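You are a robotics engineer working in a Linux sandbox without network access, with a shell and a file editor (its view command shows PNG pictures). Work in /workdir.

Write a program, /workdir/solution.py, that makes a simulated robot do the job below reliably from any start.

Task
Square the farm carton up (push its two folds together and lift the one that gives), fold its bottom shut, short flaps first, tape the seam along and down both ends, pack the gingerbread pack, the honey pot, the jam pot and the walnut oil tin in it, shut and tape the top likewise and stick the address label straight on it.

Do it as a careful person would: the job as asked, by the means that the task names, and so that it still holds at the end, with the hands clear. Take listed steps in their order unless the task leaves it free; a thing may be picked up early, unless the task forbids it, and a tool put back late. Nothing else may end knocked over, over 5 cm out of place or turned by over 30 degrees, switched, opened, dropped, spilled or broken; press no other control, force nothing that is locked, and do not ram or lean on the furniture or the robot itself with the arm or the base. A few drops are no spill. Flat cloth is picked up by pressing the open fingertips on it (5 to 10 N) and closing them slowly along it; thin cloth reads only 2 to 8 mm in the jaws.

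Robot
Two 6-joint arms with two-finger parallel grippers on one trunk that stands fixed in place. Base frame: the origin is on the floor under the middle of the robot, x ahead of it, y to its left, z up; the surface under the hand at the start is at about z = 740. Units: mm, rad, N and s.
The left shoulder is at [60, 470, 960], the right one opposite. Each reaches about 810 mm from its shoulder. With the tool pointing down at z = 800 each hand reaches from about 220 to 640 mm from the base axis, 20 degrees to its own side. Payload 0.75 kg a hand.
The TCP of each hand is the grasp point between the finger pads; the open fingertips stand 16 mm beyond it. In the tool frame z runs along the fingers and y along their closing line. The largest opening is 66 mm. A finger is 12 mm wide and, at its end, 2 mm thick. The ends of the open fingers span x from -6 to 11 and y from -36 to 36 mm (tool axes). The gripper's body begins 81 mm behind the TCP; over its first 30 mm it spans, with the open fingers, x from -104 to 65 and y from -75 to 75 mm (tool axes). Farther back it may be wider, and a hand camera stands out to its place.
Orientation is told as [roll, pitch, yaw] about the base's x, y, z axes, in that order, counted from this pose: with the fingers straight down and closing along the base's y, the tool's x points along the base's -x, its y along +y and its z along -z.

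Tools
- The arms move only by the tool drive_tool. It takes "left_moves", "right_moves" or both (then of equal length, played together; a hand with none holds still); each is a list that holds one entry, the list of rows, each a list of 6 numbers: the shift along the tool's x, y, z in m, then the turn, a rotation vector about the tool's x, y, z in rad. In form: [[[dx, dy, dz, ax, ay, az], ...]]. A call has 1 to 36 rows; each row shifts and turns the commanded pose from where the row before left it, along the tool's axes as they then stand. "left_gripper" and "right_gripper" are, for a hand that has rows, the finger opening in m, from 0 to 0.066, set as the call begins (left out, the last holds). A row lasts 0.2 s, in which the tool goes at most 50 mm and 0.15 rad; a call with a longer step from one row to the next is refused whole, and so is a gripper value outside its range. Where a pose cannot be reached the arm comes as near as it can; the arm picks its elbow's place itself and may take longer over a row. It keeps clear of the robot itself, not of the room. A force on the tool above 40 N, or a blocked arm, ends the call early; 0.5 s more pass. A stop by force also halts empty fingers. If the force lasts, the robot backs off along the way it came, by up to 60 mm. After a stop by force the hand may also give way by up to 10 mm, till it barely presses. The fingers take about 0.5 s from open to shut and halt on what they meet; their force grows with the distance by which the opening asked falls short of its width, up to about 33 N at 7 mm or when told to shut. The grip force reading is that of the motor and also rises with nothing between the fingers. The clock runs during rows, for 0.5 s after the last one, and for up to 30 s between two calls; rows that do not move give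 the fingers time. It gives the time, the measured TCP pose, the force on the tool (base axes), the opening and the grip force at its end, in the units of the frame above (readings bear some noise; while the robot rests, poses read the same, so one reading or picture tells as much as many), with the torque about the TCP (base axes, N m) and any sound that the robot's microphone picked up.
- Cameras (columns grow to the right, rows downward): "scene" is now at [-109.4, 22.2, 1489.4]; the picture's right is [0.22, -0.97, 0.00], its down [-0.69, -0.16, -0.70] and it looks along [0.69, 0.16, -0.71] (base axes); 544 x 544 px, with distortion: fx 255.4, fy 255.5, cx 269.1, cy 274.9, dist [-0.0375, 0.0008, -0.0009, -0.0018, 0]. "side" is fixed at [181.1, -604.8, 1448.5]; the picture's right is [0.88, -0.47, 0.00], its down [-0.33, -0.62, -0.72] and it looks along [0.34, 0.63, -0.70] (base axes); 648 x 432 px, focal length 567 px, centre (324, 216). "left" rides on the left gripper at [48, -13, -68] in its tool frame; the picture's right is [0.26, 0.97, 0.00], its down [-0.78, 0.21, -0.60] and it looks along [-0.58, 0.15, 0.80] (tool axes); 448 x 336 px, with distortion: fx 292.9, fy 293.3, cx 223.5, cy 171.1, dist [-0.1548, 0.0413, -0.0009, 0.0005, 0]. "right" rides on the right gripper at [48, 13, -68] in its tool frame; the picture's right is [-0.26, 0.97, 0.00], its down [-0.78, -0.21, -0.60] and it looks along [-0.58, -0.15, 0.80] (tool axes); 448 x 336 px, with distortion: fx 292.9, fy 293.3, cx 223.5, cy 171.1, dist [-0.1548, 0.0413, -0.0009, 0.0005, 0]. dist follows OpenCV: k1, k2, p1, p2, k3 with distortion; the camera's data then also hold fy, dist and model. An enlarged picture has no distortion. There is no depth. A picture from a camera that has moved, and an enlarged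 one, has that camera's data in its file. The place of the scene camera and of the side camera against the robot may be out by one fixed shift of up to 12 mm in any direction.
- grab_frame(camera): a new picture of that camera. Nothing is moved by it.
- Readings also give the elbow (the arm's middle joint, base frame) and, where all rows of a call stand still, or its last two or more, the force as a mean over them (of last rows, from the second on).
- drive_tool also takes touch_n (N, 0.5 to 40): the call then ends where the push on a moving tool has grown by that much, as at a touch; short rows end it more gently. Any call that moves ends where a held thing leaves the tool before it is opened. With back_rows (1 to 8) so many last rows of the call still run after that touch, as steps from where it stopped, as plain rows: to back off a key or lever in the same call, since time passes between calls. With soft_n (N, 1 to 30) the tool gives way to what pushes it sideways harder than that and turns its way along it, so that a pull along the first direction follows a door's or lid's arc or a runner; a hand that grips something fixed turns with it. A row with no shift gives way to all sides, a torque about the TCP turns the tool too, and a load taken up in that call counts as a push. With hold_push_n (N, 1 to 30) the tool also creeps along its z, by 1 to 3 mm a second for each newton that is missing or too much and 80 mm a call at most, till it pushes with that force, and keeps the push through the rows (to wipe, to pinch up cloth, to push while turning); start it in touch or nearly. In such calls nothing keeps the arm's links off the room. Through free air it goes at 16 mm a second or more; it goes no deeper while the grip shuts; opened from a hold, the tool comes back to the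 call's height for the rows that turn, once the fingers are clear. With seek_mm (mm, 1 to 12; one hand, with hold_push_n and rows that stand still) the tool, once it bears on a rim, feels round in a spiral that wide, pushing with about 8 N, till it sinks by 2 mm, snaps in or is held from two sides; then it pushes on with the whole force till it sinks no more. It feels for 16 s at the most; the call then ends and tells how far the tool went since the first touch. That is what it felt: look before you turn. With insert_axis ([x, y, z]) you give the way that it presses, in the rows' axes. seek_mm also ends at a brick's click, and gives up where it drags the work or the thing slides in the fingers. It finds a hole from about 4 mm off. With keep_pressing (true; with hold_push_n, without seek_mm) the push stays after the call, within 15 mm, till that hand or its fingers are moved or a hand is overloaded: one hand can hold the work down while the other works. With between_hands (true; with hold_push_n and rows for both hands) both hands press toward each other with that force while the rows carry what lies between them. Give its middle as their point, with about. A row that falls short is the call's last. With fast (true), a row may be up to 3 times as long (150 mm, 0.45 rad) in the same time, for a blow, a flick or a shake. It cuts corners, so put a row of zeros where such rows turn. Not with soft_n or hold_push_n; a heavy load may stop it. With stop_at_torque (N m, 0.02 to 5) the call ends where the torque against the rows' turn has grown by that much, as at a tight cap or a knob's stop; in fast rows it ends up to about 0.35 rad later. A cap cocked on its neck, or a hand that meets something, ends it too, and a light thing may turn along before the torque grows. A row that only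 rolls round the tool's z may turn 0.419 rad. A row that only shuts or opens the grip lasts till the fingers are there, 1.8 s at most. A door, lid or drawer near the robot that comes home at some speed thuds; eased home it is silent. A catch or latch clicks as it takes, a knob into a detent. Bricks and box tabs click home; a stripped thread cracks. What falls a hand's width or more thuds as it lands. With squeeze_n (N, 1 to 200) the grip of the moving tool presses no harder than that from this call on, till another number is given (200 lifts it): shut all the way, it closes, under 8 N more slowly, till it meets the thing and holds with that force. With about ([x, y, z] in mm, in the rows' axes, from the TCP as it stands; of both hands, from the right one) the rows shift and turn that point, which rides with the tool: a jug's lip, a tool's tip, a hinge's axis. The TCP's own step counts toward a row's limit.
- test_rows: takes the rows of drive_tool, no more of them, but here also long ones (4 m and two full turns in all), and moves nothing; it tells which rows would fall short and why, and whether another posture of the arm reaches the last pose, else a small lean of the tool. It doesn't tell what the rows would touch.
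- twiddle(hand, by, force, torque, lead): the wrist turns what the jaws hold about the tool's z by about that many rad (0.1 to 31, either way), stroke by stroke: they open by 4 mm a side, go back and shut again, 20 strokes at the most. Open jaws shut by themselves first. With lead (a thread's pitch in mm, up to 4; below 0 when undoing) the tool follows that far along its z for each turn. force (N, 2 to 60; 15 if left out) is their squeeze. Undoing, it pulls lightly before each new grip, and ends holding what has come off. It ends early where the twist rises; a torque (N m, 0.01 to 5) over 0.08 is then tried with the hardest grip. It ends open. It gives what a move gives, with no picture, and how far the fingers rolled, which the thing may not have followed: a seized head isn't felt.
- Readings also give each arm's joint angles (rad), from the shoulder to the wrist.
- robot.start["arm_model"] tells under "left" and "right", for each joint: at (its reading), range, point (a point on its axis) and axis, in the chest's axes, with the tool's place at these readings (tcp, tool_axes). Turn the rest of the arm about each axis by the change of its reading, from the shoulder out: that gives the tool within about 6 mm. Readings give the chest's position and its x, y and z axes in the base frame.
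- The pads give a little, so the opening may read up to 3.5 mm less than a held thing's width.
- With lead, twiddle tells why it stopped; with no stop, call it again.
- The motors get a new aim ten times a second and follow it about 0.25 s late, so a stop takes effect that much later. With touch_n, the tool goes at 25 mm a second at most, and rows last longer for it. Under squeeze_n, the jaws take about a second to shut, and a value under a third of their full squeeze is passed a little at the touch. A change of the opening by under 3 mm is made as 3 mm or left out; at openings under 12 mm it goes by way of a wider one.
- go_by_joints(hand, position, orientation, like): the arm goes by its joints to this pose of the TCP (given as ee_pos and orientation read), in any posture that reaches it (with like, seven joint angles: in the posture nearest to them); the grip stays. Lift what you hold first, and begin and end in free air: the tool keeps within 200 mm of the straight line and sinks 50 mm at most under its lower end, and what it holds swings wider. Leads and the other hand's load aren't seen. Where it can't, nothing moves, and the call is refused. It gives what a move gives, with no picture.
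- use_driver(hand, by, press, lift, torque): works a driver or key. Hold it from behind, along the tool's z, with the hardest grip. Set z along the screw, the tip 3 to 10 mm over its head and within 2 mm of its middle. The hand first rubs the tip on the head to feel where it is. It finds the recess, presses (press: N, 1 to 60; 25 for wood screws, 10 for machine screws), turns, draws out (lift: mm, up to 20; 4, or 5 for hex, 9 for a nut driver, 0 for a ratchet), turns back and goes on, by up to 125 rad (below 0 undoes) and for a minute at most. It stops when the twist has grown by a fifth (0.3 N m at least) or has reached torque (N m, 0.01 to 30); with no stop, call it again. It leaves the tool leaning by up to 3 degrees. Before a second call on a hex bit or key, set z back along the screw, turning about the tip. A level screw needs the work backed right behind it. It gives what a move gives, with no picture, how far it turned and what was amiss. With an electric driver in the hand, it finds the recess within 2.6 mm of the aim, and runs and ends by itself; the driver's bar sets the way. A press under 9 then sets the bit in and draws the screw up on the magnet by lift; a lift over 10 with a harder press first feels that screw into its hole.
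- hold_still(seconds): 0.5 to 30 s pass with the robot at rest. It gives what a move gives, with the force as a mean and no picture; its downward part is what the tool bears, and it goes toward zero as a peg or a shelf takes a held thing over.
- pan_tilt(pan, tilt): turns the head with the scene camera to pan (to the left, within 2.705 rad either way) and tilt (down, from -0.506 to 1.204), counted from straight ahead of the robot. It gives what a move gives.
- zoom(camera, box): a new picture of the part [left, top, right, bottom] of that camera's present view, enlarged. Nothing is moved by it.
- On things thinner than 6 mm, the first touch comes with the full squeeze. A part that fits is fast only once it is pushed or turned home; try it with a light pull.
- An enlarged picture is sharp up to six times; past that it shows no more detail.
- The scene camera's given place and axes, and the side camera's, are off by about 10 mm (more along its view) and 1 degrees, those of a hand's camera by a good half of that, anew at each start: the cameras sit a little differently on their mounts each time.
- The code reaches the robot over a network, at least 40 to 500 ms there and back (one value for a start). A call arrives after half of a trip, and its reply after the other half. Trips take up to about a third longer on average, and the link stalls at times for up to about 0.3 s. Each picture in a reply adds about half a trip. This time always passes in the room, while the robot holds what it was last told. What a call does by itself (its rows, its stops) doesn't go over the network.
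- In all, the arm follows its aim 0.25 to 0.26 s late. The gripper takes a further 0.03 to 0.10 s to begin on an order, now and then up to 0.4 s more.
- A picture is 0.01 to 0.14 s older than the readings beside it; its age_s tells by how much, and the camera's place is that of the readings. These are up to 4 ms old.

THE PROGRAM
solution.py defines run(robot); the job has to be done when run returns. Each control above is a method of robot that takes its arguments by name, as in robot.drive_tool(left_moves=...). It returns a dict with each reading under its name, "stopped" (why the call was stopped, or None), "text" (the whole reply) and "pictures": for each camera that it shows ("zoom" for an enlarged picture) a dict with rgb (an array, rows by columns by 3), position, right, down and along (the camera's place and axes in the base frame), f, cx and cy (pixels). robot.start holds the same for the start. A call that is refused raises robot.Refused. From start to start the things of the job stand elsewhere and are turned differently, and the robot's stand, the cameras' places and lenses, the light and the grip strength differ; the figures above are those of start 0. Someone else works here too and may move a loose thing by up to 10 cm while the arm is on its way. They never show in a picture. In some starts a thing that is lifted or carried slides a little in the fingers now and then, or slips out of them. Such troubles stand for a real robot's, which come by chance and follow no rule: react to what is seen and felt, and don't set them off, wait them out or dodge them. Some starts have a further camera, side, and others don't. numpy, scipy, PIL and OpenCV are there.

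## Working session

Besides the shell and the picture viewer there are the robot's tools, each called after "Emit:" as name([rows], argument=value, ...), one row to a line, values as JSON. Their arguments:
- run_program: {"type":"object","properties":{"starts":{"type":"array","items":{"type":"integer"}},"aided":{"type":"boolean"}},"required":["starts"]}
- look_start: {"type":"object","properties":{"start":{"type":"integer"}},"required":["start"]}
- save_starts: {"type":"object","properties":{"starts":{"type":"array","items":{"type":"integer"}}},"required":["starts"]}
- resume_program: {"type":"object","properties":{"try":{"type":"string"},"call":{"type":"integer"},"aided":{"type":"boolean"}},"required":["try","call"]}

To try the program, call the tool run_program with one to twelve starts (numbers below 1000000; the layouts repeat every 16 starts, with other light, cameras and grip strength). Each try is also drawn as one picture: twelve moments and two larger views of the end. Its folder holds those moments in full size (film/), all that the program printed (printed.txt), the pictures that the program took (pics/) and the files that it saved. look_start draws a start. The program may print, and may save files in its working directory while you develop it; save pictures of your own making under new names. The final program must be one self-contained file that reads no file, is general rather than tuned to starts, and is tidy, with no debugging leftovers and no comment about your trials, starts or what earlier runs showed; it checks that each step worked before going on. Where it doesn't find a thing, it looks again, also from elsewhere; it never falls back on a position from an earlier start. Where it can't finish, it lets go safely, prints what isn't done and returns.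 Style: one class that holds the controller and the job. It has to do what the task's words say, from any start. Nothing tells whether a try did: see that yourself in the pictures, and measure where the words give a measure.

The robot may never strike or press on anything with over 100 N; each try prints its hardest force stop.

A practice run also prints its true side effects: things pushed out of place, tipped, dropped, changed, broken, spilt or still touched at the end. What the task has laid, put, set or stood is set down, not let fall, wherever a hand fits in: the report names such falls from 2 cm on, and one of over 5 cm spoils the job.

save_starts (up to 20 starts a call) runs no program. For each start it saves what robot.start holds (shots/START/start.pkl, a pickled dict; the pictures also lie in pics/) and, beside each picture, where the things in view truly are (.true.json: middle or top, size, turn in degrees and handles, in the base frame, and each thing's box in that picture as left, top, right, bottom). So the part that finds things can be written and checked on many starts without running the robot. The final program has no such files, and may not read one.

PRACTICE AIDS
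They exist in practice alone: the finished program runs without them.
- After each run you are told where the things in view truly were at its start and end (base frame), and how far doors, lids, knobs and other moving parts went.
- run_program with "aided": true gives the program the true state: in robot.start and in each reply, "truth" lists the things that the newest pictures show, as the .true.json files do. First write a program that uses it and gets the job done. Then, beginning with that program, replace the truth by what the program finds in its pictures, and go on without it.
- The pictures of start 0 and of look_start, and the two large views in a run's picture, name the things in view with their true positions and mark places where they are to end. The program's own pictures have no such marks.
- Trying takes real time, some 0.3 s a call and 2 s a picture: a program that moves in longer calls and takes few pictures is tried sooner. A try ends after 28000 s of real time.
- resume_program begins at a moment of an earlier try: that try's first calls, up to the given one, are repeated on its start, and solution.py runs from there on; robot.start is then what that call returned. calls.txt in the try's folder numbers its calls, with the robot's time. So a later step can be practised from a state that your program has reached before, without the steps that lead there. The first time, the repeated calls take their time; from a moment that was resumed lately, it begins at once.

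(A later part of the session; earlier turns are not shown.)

View /workdir/tmp/m.png

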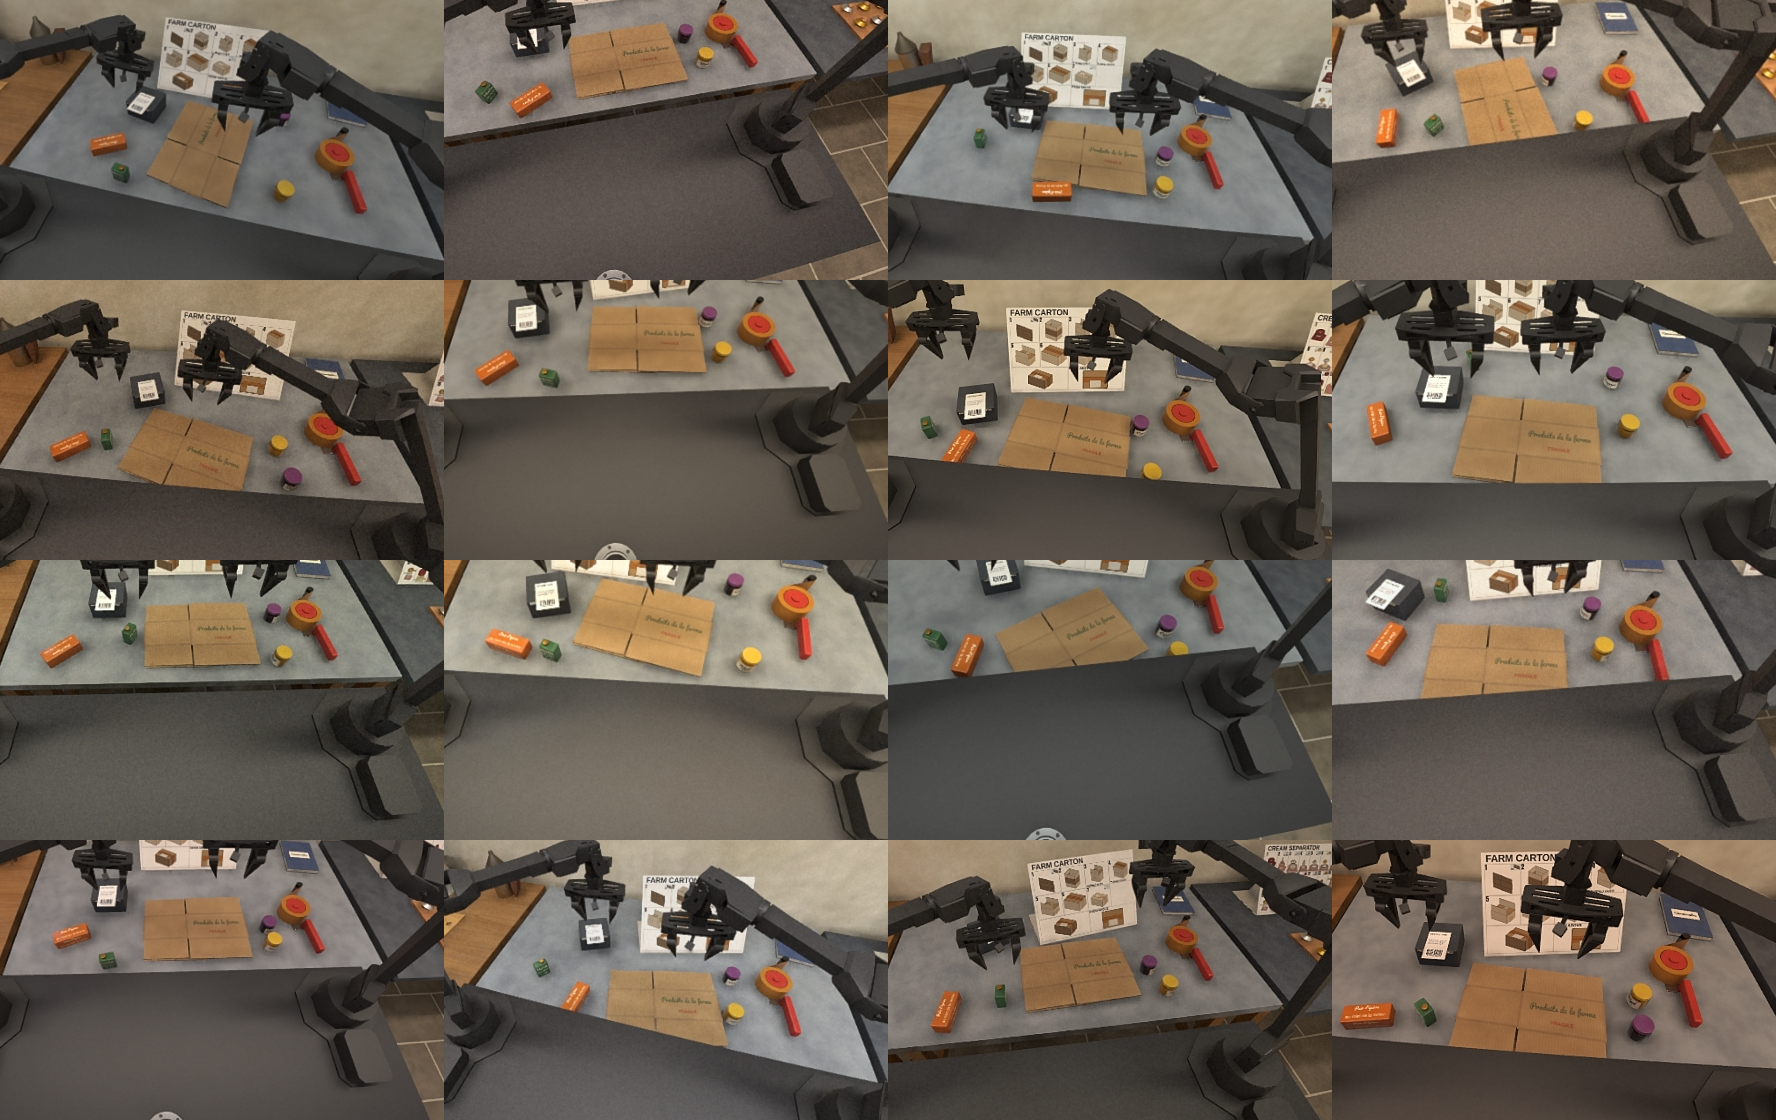

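```bash
cd /workdir; python3 - <<'E'
import json,glob
for i in (8,12,1):
    T={}
    for f in glob.glob(f'/workdir/shots/{i}/pics/*.true.json'):
        for t in json.load(open(f))['things']: T[t['name']]=t
    print('---',i)
    for k,t in sorted(T.items()):
        t.pop('box',None)
        print('  ',t)
E
cat > solution.py <<'E'
import numpy as np
from PIL import Image
def run(robot):
    r=robot.pan_tilt(pan=-0.05,tilt=0.8)
    print(r['text']); print(r.keys(), r['pictures'].keys())
    # move arms aside
    rows=lambda dy:[[[0,dy,-0.005,0,0,0]]*8]
    r=robot.drive_tool(left_moves=rows(0.04),right_moves=rows(-0.04))
    print(r['text']); print(r.keys(), r['pictures'].keys())
    r=robot.grab_frame(camera='scene')
    print(r['text']); print(r.keys(), r['pictures'].keys())
    for box in ([200,170,380,350],[220,180,310,270],[290,180,380,270],[220,230,310,320],[290,230,380,320],[340,250,460,370]):
        r=robot.zoom(camera='scene',box=box)
        print(r['text'], {k:(v if k!='rgb' else v.shape) for k,v in r['pictures']['zoom'].items()})
    r=robot.grab_frame(camera='side')
    for box in ([380,0,620,240],[400,280,648,432]):
        r=robot.zoom(camera='side',box=box)
E
```

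```text
--- 8
   {'name': 'address label', 'centre': [548.0, 200.0, 815.0], 'size': [64.0, 100.0, 0.0], 'yaw': -90.0, 'tilt': 0, 'foot_top_z': [814.0, 816.0]}
   {'name': 'farm carton', 'centre': [450.0, -40.0, 742.0], 'size': [220.0, 111.0, 4.0], 'yaw': -90.0, 'tilt': 0, 'foot_top_z': [740.0, 743.0]}
   {'name': 'farm carton back bottom flap', 'centre': [354.0, -200.0, 751.0], 'handles': [[321.0, -236.0, 751.0]], 'moves': 'turns', 'axis': [0.0, -1.0, 0.0], 'pivot': [394.0, -200.0, 751.0], 'now': 0.0, 'shut_open': [90.0, 0.0]}
   {'name': 'farm carton back wall', 'centre': [450.0, -200.0, 751.0], 'moves': 'turns', 'axis': [-1.0, 0.0, 0.0], 'pivot': [450.0, -310.0, 749.0], 'now': 178.0, 'shut_open': [90.0, 0.0]}
   {'name': 'farm carton front bottom flap', 'centre': [354.0, -40.0, 742.0], 'handles': [[321.0, -4.0, 742.0]], 'moves': 'turns', 'axis': [0.0, 1.0, 0.0], 'pivot': [394.0, -40.0, 742.0], 'now': 0.0, 'shut_open': [90.0, 0.0]}
   {'name': 'farm carton inside', 'top': [400.0, -40.0, 823.0], 'size': [208.0, 148.0], 'yaw': -90.0}
   {'name': 'farm carton left bottom flap', 'centre': [358.0, -10.0, 748.0], 'handles': [[325.0, -36.0, 749.0]], 'moves': 'turns', 'axis': [0.0, -1.0, 0.03], 'pivot': [398.0, -10.0, 748.0], 'now': 0.0, 'shut_open': [90.0, 0.0]}
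   {'name': 'farm carton left top flap', 'centre': [542.0, -10.0, 748.0], 'handles': [[575.0, -10.0, 748.0]], 'moves': 'turns', 'axis': [0.0, 1.0, -0.03], 'pivot': [502.0, -10.0, 748.0], 'now': 0.0, 'shut_open': [90.0, 0.0]}
   {'name': 'farm carton left wall', 'centre': [450.0, -10.0, 748.0], 'moves': 'turns', 'axis': [-1.0, 0.0, 0.0], 'pivot': [450.0, -90.0, 749.0], 'now': 2.0, 'shut_open': [90.0, 0.0]}
   {'name': 'farm carton right bottom flap', 'centre': [358.0, -230.0, 745.0], 'handles': [[325.0, -204.0, 744.0]], 'moves': 'turns', 'axis': [0.0, 1.0, -0.03], 'pivot': [398.0, -230.0, 745.0], 'now': -0.0, 'shut_open': [90.0, 0.0]}
   {'name': 'farm carton right wall', 'centre': [450.0, -230.0, 745.0], 'moves': 'turns', 'axis': [-1.0, 0.0, 0.0], 'pivot': [450.0, -150.0, 743.0], 'now': 2.0, 'shut_open': [90.0, 0.0]}
   {'name': 'gingerbread pack', 'centre': [372.0, 336.0, 761.0], 'size': [120.0, 48.0, 42.0], 'yaw': 129.0, 'tilt': 0, 'foot_top_z': [740.0, 782.0]}
   {'name': 'honey pot', 'centre': [328.0, -372.0, 769.0], 'size': [52.0, 52.0, 58.0], 'yaw': -177.0, 'tilt': 0, 'foot_top_z': [740.0, 798.0]}
   {'name': 'jam pot', 'centre': [514.0, -386.0, 769.0], 'size': [52.0, 52.0, 58.0], 'yaw': -32.0, 'tilt': 0, 'foot_top_z': [740.0, 798.0]}
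   {'name': 'label feeder', 'centre': [581.0, 200.0, 777.0], 'size': [120.0, 118.0, 75.0], 'yaw': -90.0, 'tilt': 0, 'foot_top_z': [740.0, 815.0]}
   {'name': 'walnut oil tin', 'centre': [431.0, 117.0, 774.0], 'size': [48.0, 30.0, 69.0], 'yaw': 152.0, 'tilt': 0, 'foot_top_z': [740.0, 809.0]}
--- 12
   {'name': 'address label', 'centre': [498.0, 200.0, 815.0], 'size': [64.0, 100.0, 0.0], 'yaw': -90.0, 'tilt': 0, 'foot_top_z': [814.0, 816.0]}
   {'name': 'farm carton', 'centre': [400.0, -40.0, 742.0], 'size': [220.0, 111.0, 4.0], 'yaw': -90.0, 'tilt': 0, 'foot_top_z': [740.0, 743.0]}
   {'name': 'farm carton back bottom flap', 'centre': [304.0, -200.0, 751.0], 'handles': [[271.0, -236.0, 751.0]], 'moves': 'turns', 'axis': [0.0, -1.0, 0.0], 'pivot': [344.0, -200.0, 751.0], 'now': 0.0, 'shut_open': [90.0, 0.0]}
   {'name': 'farm carton back top flap', 'centre': [496.0, -200.0, 751.0], 'handles': [[529.0, -200.0, 751.0]], 'moves': 'turns', 'axis': [0.0, 1.0, 0.0], 'pivot': [456.0, -200.0, 751.0], 'now': 0.0, 'shut_open': [90.0, 0.0]}
   {'name': 'farm carton back wall', 'centre': [400.0, -200.0, 751.0], 'moves': 'turns', 'axis': [-1.0, 0.0, 0.0], 'pivot': [400.0, -310.0, 749.0], 'now': 178.0, 'shut_open': [90.0, 0.0]}
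   {'name': 'farm carton front bottom flap', 'centre': [304.0, -40.0, 742.0], 'handles': [[271.0, -4.0, 742.0]], 'moves': 'turns', 'axis': [0.0, 1.0, 0.0], 'pivot': [344.0, -40.0, 742.0], 'now': 0.0, 'shut_open': [90.0, 0.0]}
   {'name': 'farm carton front top flap', 'centre': [496.0, -40.0, 742.0], 'handles': [[529.0, -40.0, 742.0]], 'moves': 'turns', 'axis': [0.0, -1.0, 0.0], 'pivot': [456.0, -40.0, 742.0], 'now': 0.0, 'shut_open': [90.0, 0.0]}
   {'name': 'farm carton inside', 'top': [350.0, -40.0, 823.0], 'size': [208.0, 148.0], 'yaw': -90.0}
   {'name': 'farm carton left bottom flap', 'centre': [308.0, -10.0, 748.0], 'handles': [[275.0, -36.0, 749.0]], 'moves': 'turns', 'axis': [0.0, -1.0, 0.03], 'pivot': [348.0, -10.0, 748.0], 'now': 0.0, 'shut_open': [90.0, 0.0]}
   {'name': 'farm carton left top flap', 'centre': [492.0, -10.0, 748.0], 'handles': [[525.0, -10.0, 748.0]], 'moves': 'turns', 'axis': [0.0, 1.0, -0.03], 'pivot': [452.0, -10.0, 748.0], 'now': 0.0, 'shut_open': [90.0, 0.0]}
   {'name': 'farm carton left wall', 'centre': [400.0, -10.0, 748.0], 'moves': 'turns', 'axis': [-1.0, 0.0, 0.0], 'pivot': [400.0, -90.0, 749.0], 'now': 2.0, 'shut_open': [90.0, 0.0]}
   {'name': 'gingerbread pack', 'centre': [360.0, 322.0, 761.0], 'size': [120.0, 48.0, 42.0], 'yaw': -69.0, 'tilt': 0, 'foot_top_z': [740.0, 782.0]}
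   {'name': 'honey pot', 'centre': [310.0, -380.0, 769.0], 'size': [52.0, 52.0, 58.0], 'yaw': -90.0, 'tilt': 0, 'foot_top_z': [740.0, 798.0]}
   {'name': 'jam pot', 'centre': [384.0, -382.0, 769.0], 'size': [52.0, 52.0, 58.0], 'yaw': -62.0, 'tilt': 0, 'foot_top_z': [740.0, 798.0]}
   {'name': 'label feeder', 'centre': [531.0, 200.0, 777.0], 'size': [120.0, 118.0, 75.0], 'yaw': -90.0, 'tilt': 0, 'foot_top_z': [740.0, 815.0]}
   {'name': 'walnut oil tin', 'centre': [252.0, 181.0, 774.0], 'size': [48.0, 30.0, 69.0], 'yaw': 102.0, 'tilt': 0, 'foot_top_z': [740.0, 809.0]}
--- 1
   {'name': 'address label', 'centre': [548.0, 150.0, 815.0], 'size': [64.0, 100.0, 0.0], 'yaw': -90.0, 'tilt': 0, 'foot_top_z': [814.0, 816.0]}
   {'name': 'farm carton', 'centre': [450.0, -90.0, 742.0], 'size': [220.0, 111.0, 4.0], 'yaw': -90.0, 'tilt': 0, 'foot_top_z': [740.0, 743.0]}
   {'name': 'farm carton back bottom flap', 'centre': [354.0, -250.0, 751.0], 'handles': [[322.0, -285.0, 751.0]], 'moves': 'turns', 'axis': [0.0, -1.0, 0.0], 'pivot': [394.0, -250.0, 751.0], 'now': 0.0, 'shut_open': [90.0, 0.0]}
   {'name': 'farm carton back top flap', 'centre': [546.0, -250.0, 751.0], 'handles': [[579.0, -250.0, 751.0]], 'moves': 'turns', 'axis': [0.0, 1.0, 0.0], 'pivot': [506.0, -250.0, 751.0], 'now': 0.0, 'shut_open': [90.0, 0.0]}
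   {'name': 'farm carton back wall', 'centre': [450.0, -250.0, 751.0], 'moves': 'turns', 'axis': [-1.0, 0.0, 0.0], 'pivot': [450.0, -360.0, 749.0], 'now': 178.0, 'shut_open': [90.0, 0.0]}
   {'name': 'farm carton front bottom flap', 'centre': [354.0, -90.0, 742.0], 'handles': [[321.0, -54.0, 742.0]], 'moves': 'turns', 'axis': [0.0, 1.0, 0.0], 'pivot': [394.0, -90.0, 742.0], 'now': 0.0, 'shut_open': [90.0, 0.0]}
   {'name': 'farm carton inside', 'top': [400.0, -90.0, 823.0], 'size': [208.0, 148.0], 'yaw': -90.0}
   {'name': 'farm carton left bottom flap', 'centre': [358.0, -60.0, 748.0], 'handles': [[325.0, -85.0, 749.0]], 'moves': 'turns', 'axis': [0.0, -1.0, 0.03], 'pivot': [398.0, -60.0, 748.0], 'now': 0.0, 'shut_open': [90.0, 0.0]}
   {'name': 'farm carton left top flap', 'centre': [542.0, -60.0, 748.0], 'handles': [[575.0, -60.0, 748.0]], 'moves': 'turns', 'axis': [0.0, 1.0, -0.03], 'pivot': [502.0, -60.0, 748.0], 'now': 0.0, 'shut_open': [90.0, 0.0]}
   {'name': 'farm carton left wall', 'centre': [450.0, -60.0, 748.0], 'moves': 'turns', 'axis': [-1.0, 0.0, 0.0], 'pivot': [450.0, -140.0, 749.0], 'now': 2.0, 'shut_open': [90.0, 0.0]}
   {'name': 'farm carton right wall', 'centre': [450.0, -280.0, 745.0], 'moves': 'turns', 'axis': [-1.0, 0.0, 0.0], 'pivot': [450.0, -200.0, 743.0], 'now': 2.0, 'shut_open': [90.0, 0.0]}
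   {'name': 'gingerbread pack', 'centre': [327.0, 157.0, 761.0], 'size': [120.0, 48.0, 42.0], 'yaw': 119.0, 'tilt': 0, 'foot_top_z': [740.0, 782.0]}
   {'name': 'honey pot', 'centre': [379.0, -433.0, 769.0], 'size': [52.0, 52.0, 58.0], 'yaw': -105.0, 'tilt': 0, 'foot_top_z': [740.0, 798.0]}
   {'name': 'jam pot', 'centre': [498.0, -404.0, 769.0], 'size': [52.0, 52.0, 58.0], 'yaw': 65.0, 'tilt': 0, 'foot_top_z': [740.0, 798.0]}
   {'name': 'label feeder', 'centre': [581.0, 150.0, 777.0], 'size': [120.0, 118.0, 75.0], 'yaw': -90.0, 'tilt': 0, 'foot_top_z': [740.0, 815.0]}
   {'name': 'walnut oil tin', 'centre': [377.0, 294.0, 774.0], 'size': [48.0, 30.0, 69.0], 'yaw': -36.0, 'tilt': 0, 'foot_top_z': [740.0, 809.0]}
```

Emit:
run_program(starts=[8], aided=true)

```text
start 8: the program ran to its end; ended at 7 s after 12 calls; force stops 0; side effects: none; picture: runs/002_start8/film.png
truly, at the start (base frame, mm): farm carton middle [450.0, -40.0, 742.0], turned -90.0 degrees; gingerbread pack middle [372.0, 336.0, 761.0], turned 129.0 degrees; farm carton inside top [400.0, -40.0, 823.0], turned -90.0 degrees; honey pot middle [328.0, -372.0, 769.0], turned -177.0 degrees; jam pot middle [514.0, -386.0, 769.0], turned -32.0 degrees; walnut oil tin middle [431.0, 117.0, 774.0], turned 152.0 degrees; address label middle [548.0, 200.0, 815.0], turned -90.0 degrees; farm carton left bottom flap middle [358.0, -10.0, 748.0], turned to 0.0 degrees (shut 90.0, open 0.0); farm carton front bottom flap middle [354.0, -40.0, 742.0], turned to 0.0 degrees (shut 90.0, open 0.0); farm carton left wall middle [450.0, -10.0, 748.0], turned to 2.0 degrees (shut 90.0, open 0.0); farm carton back bottom flap middle [354.0, -200.0, 751.0], turned to 0.0 degrees (shut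 90.0, open 0.0); farm carton right bottom flap middle [358.0, -230.0, 745.0], turned to -0.0 degrees (shut 90.0, open 0.0); farm carton back wall middle [450.0, -200.0, 751.0], turned to 178.0 degrees (shut 90.0, open 0.0); farm carton right wall middle [450.0, -230.0, 745.0], turned to 2.0 degrees (shut 90.0, open 0.0); farm carton left top flap middle [542.0, -10.0, 748.0], turned to 0.0 degrees (shut 90.0, open 0.0); label feeder middle [581.0, 200.0, 777.0], turned -90.0 degrees
truly, at the end (base frame, mm): farm carton middle [450.0, -40.0, 742.0], turned -90.0 degrees; gingerbread pack middle [372.0, 336.0, 761.0], turned 129.0 degrees; farm carton inside top [400.0, -40.0, 823.0], turned -90.0 degrees; honey pot middle [328.0, -372.0, 769.0], turned -177.0 degrees; jam pot middle [514.0, -386.0, 769.0], turned -32.0 degrees; walnut oil tin middle [431.0, 117.0, 774.0], turned 152.0 degrees; address label middle [548.0, 200.0, 815.0], turned -90.0 degrees; red tape gun middle [469.0, -513.0, 769.0], turned 5.0 degrees; label feeder middle [581.0, 200.0, 777.0], turned -90.0 degrees
truly, parts that move: farm carton left bottom flap turns from 90 (shut) to 0 (open) degrees: 0 at the start, 0 to 0 on the way, 0 at the end; farm carton front bottom flap turns from 90 (shut) to 0 (open) degrees: 0 at the start, 0 to 0 on the way, 0 at the end; farm carton left wall turns from 90 (shut) to 0 (open) degrees: 2 at the start, 2 to 2 on the way, 2 at the end; farm carton back bottom flap turns from 90 (shut) to 0 (open) degrees: 0 at the start, 0 to 0 on the way, 0 at the end; farm carton right bottom flap turns from 90 (shut) to 0 (open) degrees: -0 at the start, -0 to -0 on the way, -0 at the end; farm carton back wall turns from 90 (shut) to 0 (open) degrees: 178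 at the start, 178 to 178 on the way, 178 at the end; farm carton right wall turns from 90 (shut) to 0 (open) degrees: 2 at the start, 2 to 2 on the way, 2 at the end; farm carton left top flap turns from 90 (shut) to 0 (open) degrees: 0 at the start, 0 to 0 on the way, 0 at the end
, 0.0, 0.0], [0.0, 1.0, 0.0], [0.0, 0.0, 1.0]]
head pan, tilt: [-0.051, 0.799]
dict_keys(['stopped', 'text', 'time', 'left_ee_pos', 'left_orientation', 'left_wrist_force', 'left_moment', 'left_width', 'left_finger_force', 'left_joint angles', 'left_elbow', 'right_ee_pos', 'right_orientation', 'right_wrist_force', 'right_moment', 'right_width', 'right_finger_force', 'right_joint angles', 'right_elbow', "left joints allow a turn about the tool's z of", "right joints allow a turn about the tool's z of", 'chest position', 'chest axes', 'head pan, tilt', 'truth', 'pictures']) dict_keys([])
taken
dict_keys(['stopped', 'text', 'taken', 'truth', 'pictures']) dict_keys(['scene'])
2.98 times; it has an f, cx and cy of its own {'position': array([-107.6,   -5. , 1488.5]), 'right': array([-0.05  , -0.9987,  0.    ]), 'down': array([-0.7161,  0.0359, -0.6971]), 'along': array([ 0.6963, -0.0349, -0.7169]), 'f': 782.3, 'cx': 207.5, 'cy': 316.9, 'age_s': 0.122, 'rgb': (544, 544, 3)}
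6.01 times; it has an f, cx and cy of its own {'position': array([-107.6,   -5. , 1488.5]), 'right': array([-0.05  , -0.9987,  0.    ]), 'down': array([-0.7161,  0.0359, -0.6971]), 'along': array([ 0.6963, -0.0349, -0.7169]), 'f': 1576.5, 'cx': 296.1, 'cy': 573.5, 'age_s': 0.115, 'rgb': (544, 544, 3)}
5.94 times; it has an f, cx and cy of its own {'position': array([-107.6,   -5. , 1488.5]), 'right': array([-0.05  , -0.9987,  0.    ]), 'down': array([-0.7161,  0.0359, -0.6971]), 'along': array([ 0.6963, -0.0349, -0.7169]), 'f': 1557.7, 'cx': -124.2, 'cy': 571.8, 'age_s': 0.131, 'rgb': (544, 544, 3)}
6.03 times; it has an f, cx and cy of its own {'position': array([-107.6,   -5. , 1488.5]), 'right': array([-0.05  , -0.9987,  0.    ]), 'down': array([-0.7161,  0.0359, -0.6971]), 'along': array([ 0.6963, -0.0349, -0.7169]), 'f': 1581.3, 'cx': 296.4, 'cy': 271.1, 'age_s': 0.124, 'rgb': (544, 544, 3)}
5.96 times; it has an f, cx and cy of its own {'position': array([-107.6,   -5. , 1488.5]), 'right': array([-0.05  , -0.9987,  0.    ]), 'down': array([-0.7161,  0.0359, -0.6971]), 'along': array([ 0.6963, -0.0349, -0.7169]), 'f': 1563.9, 'cx': -124.7, 'cy': 270.8, 'age_s': 0.131, 'rgb': (544, 544, 3)}
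4.33 times; it has an f, cx and cy of its own {'position': array([-107.6,   -5. , 1488.5]), 'right': array([-0.05  , -0.9987,  0.    ]), 'down': array([-0.7161,  0.0359, -0.6971]), 'along': array([ 0.6963, -0.0349, -0.7169]), 'f': 1134.1, 'cx': -308.2, 'cy': 114.5, 'age_s': 0.124, 'rgb': (544, 544, 3)}
```

```bash
cd /workdir; ls -R runs/002_start8; cat runs/002_start8/printed.txt | head -80; cat runs/002_start8/calls.txt
```

```text
runs/002_start8:
calls.txt
film
film.png
pics
printed.txt
solution.py

runs/002_start8/film:
00_0s.png
01_0s.png
02_0s.png
03_4s.png
04_4s.png
05_4s.png
06_4s.png
07_4s.png
08_4s.png
09_7s.png
10_7s.png
11_7s.png

runs/002_start8/pics:
000_left.json
000_left.png
000_right.json
000_right.png
000_scene.json
000_scene.png
000_side.json
000_side.png
003_scene.json
003_scene.png
004_zoom.json
004_zoom.png
005_zoom.json
005_zoom.png
006_zoom.json
006_zoom.png
007_zoom.json
007_zoom.png
008_zoom.json
008_zoom.png
009_zoom.json
009_zoom.png
010_side.json
010_side.png
011_zoom.json
011_zoom.png
012_zoom.json
012_zoom.png
time: 1.3
left_ee_pos: [342.1, 92.0, 1032.9]
left_orientation: [0.012, 0.007, -0.001]
left_wrist_force: [0.8, -1.5, 0.3]
left_moment: [0.05, 0.17, 0.02]
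left_width: 66.1
left_finger_force: 0.1
left_joint angles: [0.93, 0.414, 0.0, 1.084, -0.002, 1.658, 0.929]
left_elbow: [164.8, 329.9, 1210.8]
right_ee_pos: [304.9, -179.8, 1073.0]
right_orientation: [-0.005, 0.009, 0.0]
right_wrist_force: [-1.5, -0.6, -2.2]
right_moment: [-0.04, -0.09, -0.05]
right_width: 66.1
right_finger_force: 0.1
right_joint angles: [0.869, 0.077, 0.0, 1.435, 0.003, 1.641, 0.867]
right_elbow: [113.1, -407.0, 1255.0]
chest position: [0.0, 0.0, 960.1]
chest axes: [[1.0, 0.0, 0.0], [0.0, 1.0, 0.0], [0.0, 0.0, 1.0]]
head pan, tilt: [-0.051, 0.799]
dict_keys(['stopped', 'text', 'time', 'left_ee_pos', 'left_orientation', 'left_wrist_force', 'left_moment', 'left_width', 'left_finger_force', 'left_joint angles', 'left_elbow', 'right_ee_pos', 'right_orientation', 'right_wrist_force', 'right_moment', 'right_width', 'right_finger_force', 'right_joint angles', 'right_elbow', 'chest position', 'chest axes', 'head pan, tilt', 'truth', 'pictures']) dict_keys([])
time: 3.6
left_ee_pos: [345.8, 410.0, 1073.2]
left_orientation: [0.002, 0.012, -0.003]
left_wrist_force: [8.1, -1.3, 2.5]
left_moment: [0.01, -0.25, 0.02]
left_width: 66.1
left_finger_force: 0.1
left_joint angles: [0.206, -0.213, 0.0, 1.761, 0.002, 1.607, 0.202]
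left_elbow: [55.0, 470.8, 1265.9]
right_ee_pos: [305.0, -499.7, 1109.4]
right_orientation: [0.007, 0.021, 0.002]
right_wrist_force: [-0.3, 0.1, -6.2]
right_moment: [-0.09, -0.24, -0.03]
right_width: 66.1
right_finger_force: 0.0
right_joint angles: [-0.124, -0.344, 0.0, 1.759, 0.003, 1.751, -0.126]
right_elbow: [14.9, -463.9, 1263.0]
left joints allow a turn about the tool's z of: [3.142, -2.793]
right joints allow a turn about the tool's z of: [3.142, -2.793]
chest position: [0.0, 0.0, 960.1]
chest axes: [[1.0, 0.0, 0.0], [0.0, 1.0, 0.0], [0.0, 0.0, 1.0]]
head pan, tilt: [-0.051, 0.799]
dict_keys(['stopped', 'text', 'time', 'left_ee_pos', 'left_orientation', 'left_wrist_force', 'left_moment', 'left_width', 'left_finger_force', 'left_joint angles', 'left_elbow', 'right_ee_pos', 'right_orientation', 'right_wrist_force', 'right_moment', 'right_width', 'right_finger_force', 'right_joint angles', 'right_elbow', "left joints allow a turn about the tool's z of", "right joints allow a turn about the tool's z of", 'chest position', 'chest axes', 'head pan, tilt', 'truth', 'pictures']) dict_keys([])
taken
dict_keys(['stopped', 'text', 'taken', 'truth', 'pictures']) dict_keys(['scene'])
2.98 times; it has an f, cx and cy of its own {'position': array([-107.6,   -5. , 1488.5]), 'right': array([-0.05  , -0.9987,  0.    ]), 'down': array([-0.7161,  0.0359, -0.6971]), 'along': array([ 0.6963, -0.0349, -0.7169]), 'f': 782.3, 'cx': 207.5, 'cy': 316.9, 'age_s': 0.122, 'rgb': (544, 544, 3)}
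6.01 times; it has an f, cx and cy of its own {'position': array([-107.6,   -5. , 1488.5]), 'right': array([-0.05  , -0.9987,  0.    ]), 'down': array([-0.7161,  0.0359, -0.6971]), 'along': array([ 0.6963, -0.0349, -0.7169]), 'f': 1576.5, 'cx': 296.1, 'cy': 573.5, 'age_s': 0.115, 'rgb': (544, 544, 3)}
5.94 times; it has an f, cx and cy of its own {'position': array([-107.6,   -5. , 1488.5]), 'right': array([-0.05  , -0.9987,  0.    ]), 'down': array([-0.7161,  0.0359, -0.6971]), 'along': array([ 0.6963, -0.0349, -0.7169]), 'f': 1557.7, 'cx': -124.2, 'cy': 571.8, 'age_s': 0.131, 'rgb': (544, 544, 3)}
6.03 times; it has an f, cx and cy of its own {'position': array([-107.6,   -5. , 1488.5]), 'right': array([-0.05  , -0.9987,  0.    ]), 'down': array([-0.7161,  0.0359, -0.6971]), 'along': array([ 0.6963, -0.0349, -0.7169]), 'f': 1581.3, 'cx': 296.4, 'cy': 271.1, 'age_s': 0.124, 'rgb': (544, 544, 3)}
5.96 times; it has an f, cx and cy of its own {'position': array([-107.6,   -5. , 1488.5]), 'right': array([-0.05  , -0.9987,  0.    ]), 'down': array([-0.7161,  0.0359, -0.6971]), 'along': array([ 0.6963, -0.0349, -0.7169]), 'f': 1563.9, 'cx': -124.7, 'cy': 270.8, 'age_s': 0.131, 'rgb': (544, 544, 3)}
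4.33 times; it has an f, cx and cy of its own {'position': array([-107.6,   -5. , 1488.5]), 'right': array([-0.05  , -0.9987,  0.    ]), 'down': array([-0.7161,  0.0359, -0.6971]), 'along': array([ 0.6963, -0.0349, -0.7169]), 'f': 1134.1, 'cx': -308.2, 'cy': 114.5, 'age_s': 0.124, 'rgb': (544, 544, 3)}
1 1.3 s pan_tilt
2 3.6 s drive_tool
3 3.9 s grab_frame
4 4.2 s zoom
5 4.6 s zoom
6 4.9 s zoom
7 5.3 s zoom
8 5.6 s zoom
9 6.0 s zoom
10 6.3 s grab_frame
11 6.7 s zoom
12 7.0 s zoom
```

View /workdir/runs/002_start8/film.png

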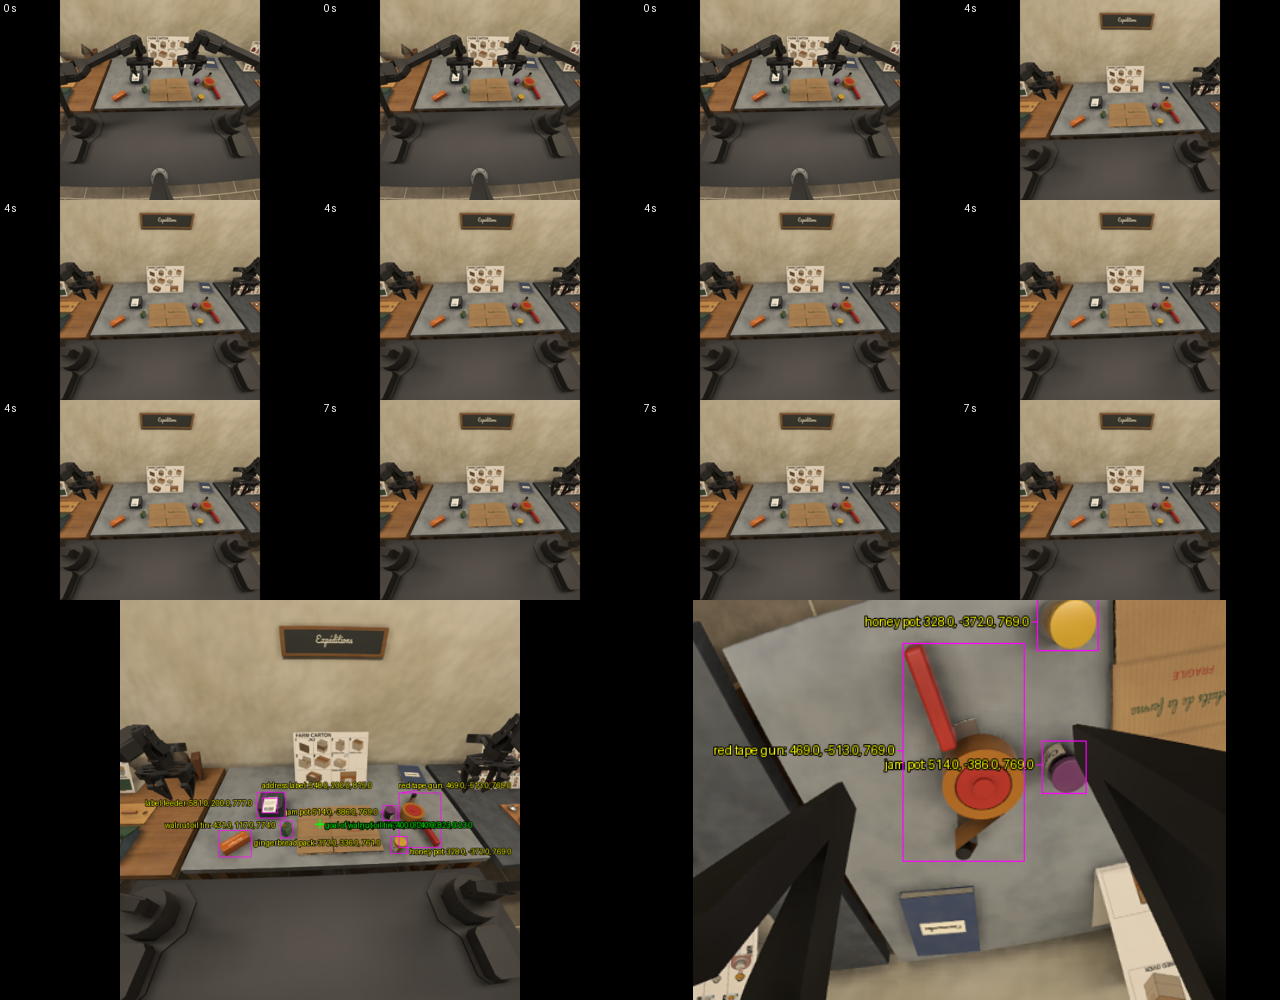

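```bash
cd /workdir; cat > tmp/mo.py <<'E'
import sys
from PIL import Image, ImageDraw
out=sys.argv[1]; n=int(sys.argv[2]); fs=sys.argv[3:]
ims=[Image.open(f).convert('RGB') for f in fs]
W=max(i.size[0] for i in ims); H=max(i.size[1] for i in ims)
M=Image.new('RGB',(W*n,H*((len(ims)+n-1)//n)))
for i,im in enumerate(ims):
    M.paste(im,((i%n)*W,(i//n)*H)); ImageDraw.Draw(M).text(((i%n)*W+3,(i//n)*H+3),fs[i].split('/')[-1],fill=(0,255,255))
if M.size[0]>1700: M=M.resize((1700,int(M.size[1]*1700/M.size[0])),Image.LANCZOS)
M.save(out)
E
P=runs/002_start8/pics; python3 tmp/mo.py tmp/m.png 3 $P/005_zoom.png $P/006_zoom.png $P/009_zoom.png $P/004_zoom.png $P/011_zoom.png $P/012_zoom.png
```

```text
(no output)
```

View /workdir/tmp/m.png

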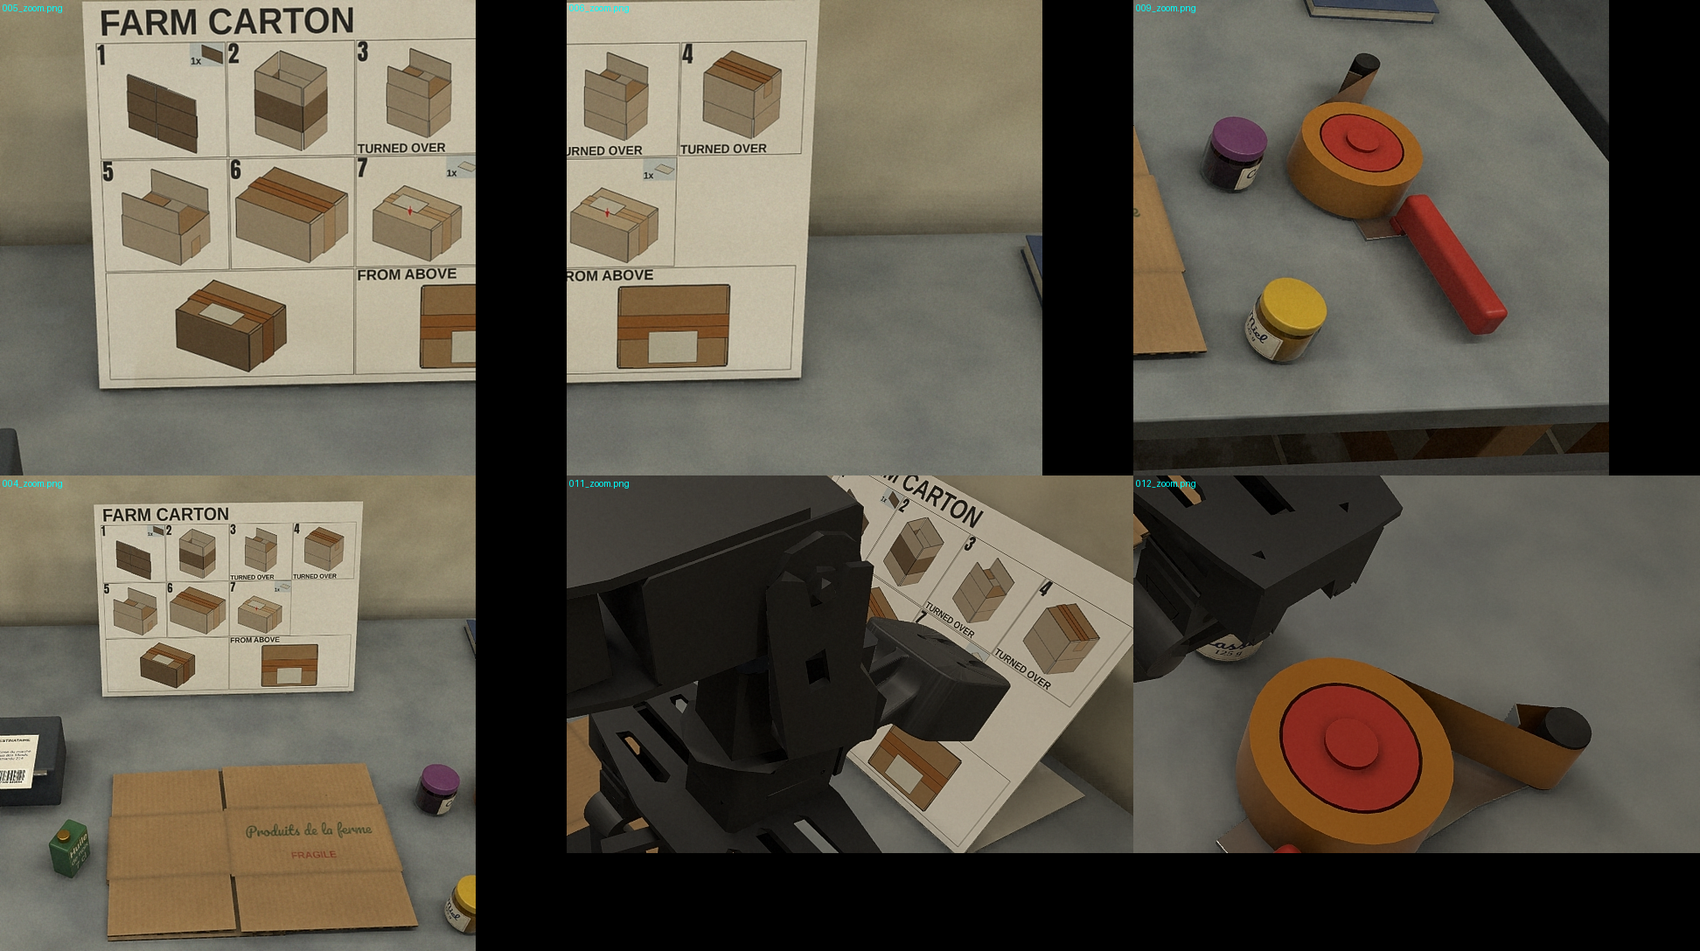

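```bash
mkdir -p /workdir/dev; cd /workdir; cat > dev/lib.py <<'E'
import numpy as np, cv2, json, pickle, os
from scipy.spatial.transform import Rotation as Rot
np.set_printoptions(precision=3,suppress=True,linewidth=200)
R0=np.diag([-1.,1.,-1.])
A=np.array
def unit(v):
    v=np.asarray(v,float); return v/np.linalg.norm(v)
def rot(axis,deg): return Rot.from_rotvec(unit(axis)*np.radians(deg)).as_matrix()
def rz(d): return rot([0,0,1],d)
def from_rpy(o): return Rot.from_euler('xyz',o).as_matrix()@R0
def to_rpy(R): return Rot.from_matrix(R@R0).as_euler('xyz')
def frame(z,y=None,x=None):
    z=unit(z)
    if y is not None:
        y=np.asarray(y,float); y=unit(y-z*(y@z)); x=np.cross(y,z)
    else:
        x=np.asarray(x,float); x=unit(x-z*(x@z)); y=np.cross(z,x)
    return np.column_stack([x,y,z])
def down(yaw=0): return rz(yaw)@R0
def rv(R): return Rot.from_matrix(R).as_rotvec()
SIDE={'left':1,'right':-1}
UP,FORE,HAND,BEND=305.9,300.,199.8,0.196
LO=A([-3.054,-1.815,0.035,-3.054,-1.8326,-3.054]); HI=A([3.054,1.2217,3.1067,3.054,2.199,3.054])
def _r(ax,a):
    c,s=np.cos(a),np.sin(a)
    return A([[c,0,s],[0,1,0],[-s,0,c]]) if ax=='y' else A([[c,-s,0],[s,c,0],[0,0,1]])
def fk(h,q):
    m=-SIDE[h]; S=A([60,470*SIDE[h],960.])
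    R=_r('z',m*q[0]); E=S+R@_r('y',q[1]+BEND)@A([0,0,UP])
    R=R@_r('y',q[1]+q[2]); W=E+R[:,2]*FORE
    R=R@_r('z',m*q[3])@_r('y',q[4])@_r('z',m*q[5])
    return W+R[:,2]*HAND,R,E,W
def ik(h,p,R):
    """all in-range solutions, elbow up"""
    m=-SIDE[h]; d=np.asarray(p,float)-R[:,2]*HAND-A([60,470*SIDE[h],960.])
    L=np.linalg.norm(d); c=(L*L-UP*UP-FORE*FORE)/(2*UP*FORE)
    if abs(c)>1: return []
    b=np.arccos(c); a=np.arctan2(np.hypot(d[0],d[1]),d[2])-np.arctan2(FORE*np.sin(b),UP+FORE*np.cos(b))
    w=np.arctan2(d[1],d[0]); q2=a-BEND; q3=b+BEND
    M=(_r('z',w)@_r('y',q2+q3)).T@R; out=[]
    for s in (1,-1):
        q5=s*np.arccos(np.clip(M[2,2],-1,1)); q4=np.arctan2(s*M[1,2],s*M[0,2]); q6=np.arctan2(s*M[2,1],-s*M[2,0])
        q=A([m*w,q2,q3,m*q4,q5,m*q6])
        if np.all(q>=LO) and np.all(q<=HI): out.append(q)
    return out
def project(pic,P):
    P=np.atleast_2d(np.asarray(P,float)); d=P-A(pic['position'])
    c=np.stack([d@A(pic['right']),d@A(pic['down']),d@A(pic['along'])],1)
    K=A([[pic['f'],0,pic['cx']],[0,pic.get('fy',pic['f']),pic['cy']],[0,0,1.]])
    return cv2.projectPoints(c,np.zeros(3),np.zeros(3),K,A(pic.get('dist',np.zeros(5)),float))[0][:,0]
def rays(pic,uv):
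    K=A([[pic['f'],0,pic['cx']],[0,pic.get('fy',pic['f']),pic['cy']],[0,0,1.]])
    n=cv2.undistortPoints(np.asarray(uv,float).reshape(-1,1,2),K,A(pic.get('dist',np.zeros(5)),float))[:,0]
    return n[:,:1]*A(pic['right'])+n[:,1:]*A(pic['down'])+A(pic['along'])
def onz(pic,uv,z):
    r=rays(pic,uv); p=A(pic['position']); return p+r*((z-p[2])/r[:,2:3])
class Dev:
    def __init__(s,robot,cmd=None):
        s.robot=robot; s.r=dict(robot.start); s.truth={}; s.n=0; s.log=[]
        s.cmd={h:s.pose(h) for h in SIDE} if 'left_ee_pos' in s.r else {}
        s.take(robot.start,count=False)
    def take(s,r,count=True):
        if count: s.n+=1
        s.r.update({k:v for k,v in r.items() if k!='pictures'})
        t=r.get('truth')
        if t:
            t=t['things'] if isinstance(t,dict) and 'things' in t else t
            if isinstance(t,dict): t=[x for v in t.values() for x in (v['things'] if isinstance(v,dict) else v)]
            s.seen={x['name']:x for x in t}; s.truth.update(s.seen)
        return r
    def pose(s,h): return A(s.r[h+'_ee_pos'],float),from_rpy(s.r[h+'_orientation'])
    def q(s,h): return np.delete(A(s.r[h+'_joint angles']),2)
    def force(s,h): return A(s.r[h+'_wrist_force'])
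    def rows(s,h,path,n):
        p,R=s.cmd[h]; out=[]
        for (p1,R1),k in zip(path,n):
            w=rv(R.T@R1); pa,Ra=p,R
            for i in range(1,k+1):
                pn=pa+(p1-pa)*i/k; Rn=Ra@Rot.from_rotvec(w*i/k).as_matrix()
                out.append([*(R.T@(pn-p)/1000),*rv(R.T@Rn)]); p,R=pn,Rn
        return [[float(x) for x in r] for r in out]
    def move(s,left=None,right=None,step=40,turn=0.13,grip=None,still=0,quiet=False,**kw):
        paths={}
        for h,x in (('left',left),('right',right)):
            if x is None: continue
            if not isinstance(x,list): x=[x]
            P=[];R=s.cmd[h][1]
            for w in x:
                if isinstance(w,tuple): p,R=w
                else: p=w
                P.append((A(p,float),R))
            paths[h]=P
        m=max(len(P) for P in paths.values())
        for P in paths.values(): P+= [P[-1]]*(m-len(P))
        n=[1]*m
        for h,P in paths.items():
            p,R=s.cmd[h]
            for i,(p1,R1) in enumerate(P):
                n[i]=max(n[i],int(np.ceil(np.linalg.norm(p1-p)/step-1e-6)),int(np.ceil(np.linalg.norm(rv(R.T@R1))/turn-1e-6))); p,R=p1,R1
        rows={h:s.rows(h,P,n)+[[0.]*6]*still for h,P in paths.items()}
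        N=sum(n)+still
        for a in range(0,N,36):
            args={h+'_moves':[r[a:a+36]] for h,r in rows.items()}
            for h,g in (grip or {}).items(): args[h+'_gripper']=g/1000
            r=s.take(s.robot.drive_tool(**args,**kw))
            extra=[l for l in r['text'].split('\n') if not l.startswith(('time','left','right','chest','head'))]
            if extra: print('   TEXT',extra)
            if r['stopped']: break
        for h,P in paths.items():
            if r['stopped']: s.cmd[h]=s.pose(h)
            else: s.cmd[h]=P[-1]
            if not quiet: s.show(h,P[-1])
        if r['stopped']: print('   STOPPED',r['stopped'])
        return r
    def show(s,h,goal=None):
        p,R=s.pose(h); g=goal or s.cmd[h]
        print(f"#{s.n} t{s.r['time']:.0f} {h[0]} p{np.round(p,1)} e{np.round(p-g[0],1)} er{np.round(np.degrees(rv(R@g[1].T)),1)} F{s.force(h)} M{A(s.r[h+'_moment'])} w{s.r[h+'_width']} g{s.r[h+'_finger_force']} q{np.round(s.q(h),2)}")
    def joints(s,h,p,R,like=None):
        kw={} if like is None else {'like':[float(x) for x in np.insert(like,2,0)]}
        r=s.take(s.robot.go_by_joints(hand=h,position=[float(x) for x in p],orientation=[float(x) for x in to_rpy(R)],**kw))
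        s.cmd[h]=(A(p,float),R); s.show(h)
        if r['stopped']: print('   STOPPED',r['stopped']); s.cmd[h]=s.pose(h)
    def grip(s,h,w,**kw): return s.move(**{h:s.cmd[h]},grip={h:w},**kw)
    def pic(s,cam):
        r=s.take(s.robot.grab_frame(camera=cam)); s.save(); return r['pictures'][cam]
    def zoom(s,cam,box):
        r=s.take(s.robot.zoom(camera=cam,box=[int(b) for b in box])); s.save(); return r['pictures']['zoom']
    def save(s):
        s.log.append((s.n,{k:v for k,v in s.r.items() if k not in('text',)},dict(s.cmd)))
        pickle.dump(s.log,open('log.pkl','wb'))
    def head(s,pan,tilt):
        s.take(s.robot.pan_tilt(pan=pan,tilt=tilt))
    def angles(s):
        print('   ',{k.replace('farm carton ','').replace(' flap',''):t['now'] for k,t in s.seen.items() if 'now' in t},[ (k,t.get('centre'),t.get('yaw'),t.get('tilt')) for k,t in s.seen.items() if k=='farm carton' or 'gun' in k or 'tape' in k])
E
cat > dev/mk <<'E'
#!/bin/bash
cat /workdir/dev/lib.py - > /workdir/solution.py
E
chmod +x dev/mk
python3 - <<'E'
import sys; sys.path.insert(0,'/workdir/dev')
from lib import *
for i in range(3):
    s=pickle.load(open(f'/workdir/shots/{i}/start.pkl','rb'))
    for h in SIDE:
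        q=np.delete(s[h+'_joint angles'],2); p,R,E,W=fk(h,q)
        print(h,p-s[h+'_ee_pos'],rv(R@from_rpy(s[h+'_orientation']).T),E-s[h+'_elbow'],ik(h,p,R)[0]-q)
E
dev/mk <<'E'
def run(robot):
    print(os.getcwd(), type(robot.start['truth']), str(robot.start['truth'])[:300])
    d=Dev(robot)
    d.head(-0.05,0.9)
    d.move(left=(A([400,230,930.]),down(0)),right=(A([380,-520,930.]),down(0)),still=2)
    d.pic('right'); print(d.seen.get('red tape gun'))
    d.pic('left')
    # look straight down on the gun
    def lookat(h,target,along,dist,xhint):
        c=A([48,13*-SIDE[h],-68.]); al=unit([-0.58,0.15*SIDE[h],0.8])
        F=frame(along,x=xhint); T=frame(al,x=[1,0,0]); R=F@T.T
        return A(target)-unit(along)*dist-R@c,R
    d.move(right=lookat('right',[440,-520,770],[0,0,-1],280,[-1,0,0]),left=lookat('left',[560,200,815],[0.3,-0.2,-1],200,[-1,0,0]),still=2)
    d.pic('right'); print(d.seen.get('red tape gun')); d.pic('left')
    d.zoom('right',[124,110,324,260])
    d.move(right=lookat('right',[560,-500,770],[0.1,0,-1],170,[-1,0,0]),left=lookat('left',[540,200,815],[1,-0.3,-0.6],190,[0,0,-1]),still=2)
    d.pic('right'); d.zoom('right',[144,90,304,210]); d.pic('left')
    d.move(right=(A([450,-600,900.]),down(40)))
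    d.move(right=lookat('right',[540,-510,770],[0.3,1,-0.7],230,[0,0,-1]),still=2)
    d.pic('right'); d.zoom('right',[124,70,324,220])
E
```

```text
left [ 0.045 -0.031  0.604] [-0.001 -0.001  0.   ] [-0.639  0.779 -0.087] [ 0.  0. -0. -0.  0.  0.]
right [ 0.045 -0.056 -0.689] [-0.001  0.002  0.001] [ 0.057 -0.263 -0.256] [ 0. -0.  0.  0.  0.  0.]
left [ 0.069 -0.165  0.15 ] [-0.     0.001  0.   ] [-0.064 -0.622 -0.123] [ 0. -0.  0.  0.  0.  0.]
right [0.076 0.158 0.066] [-0.     0.002  0.001] [0.237 0.189 0.437] [ 0.  0. -0. -0.  0.  0.]
left [ 0.156  0.039 -0.336] [ 0.001  0.001 -0.001] [-0.076 -0.17  -0.575] [-0. -0.  0.  0.  0.  0.]
right [-0.006  0.089  0.047] [-0.002 -0.001 -0.   ] [-0.244  0.275  0.393] [ 0. -0. -0. -0.  0.  0.]
```

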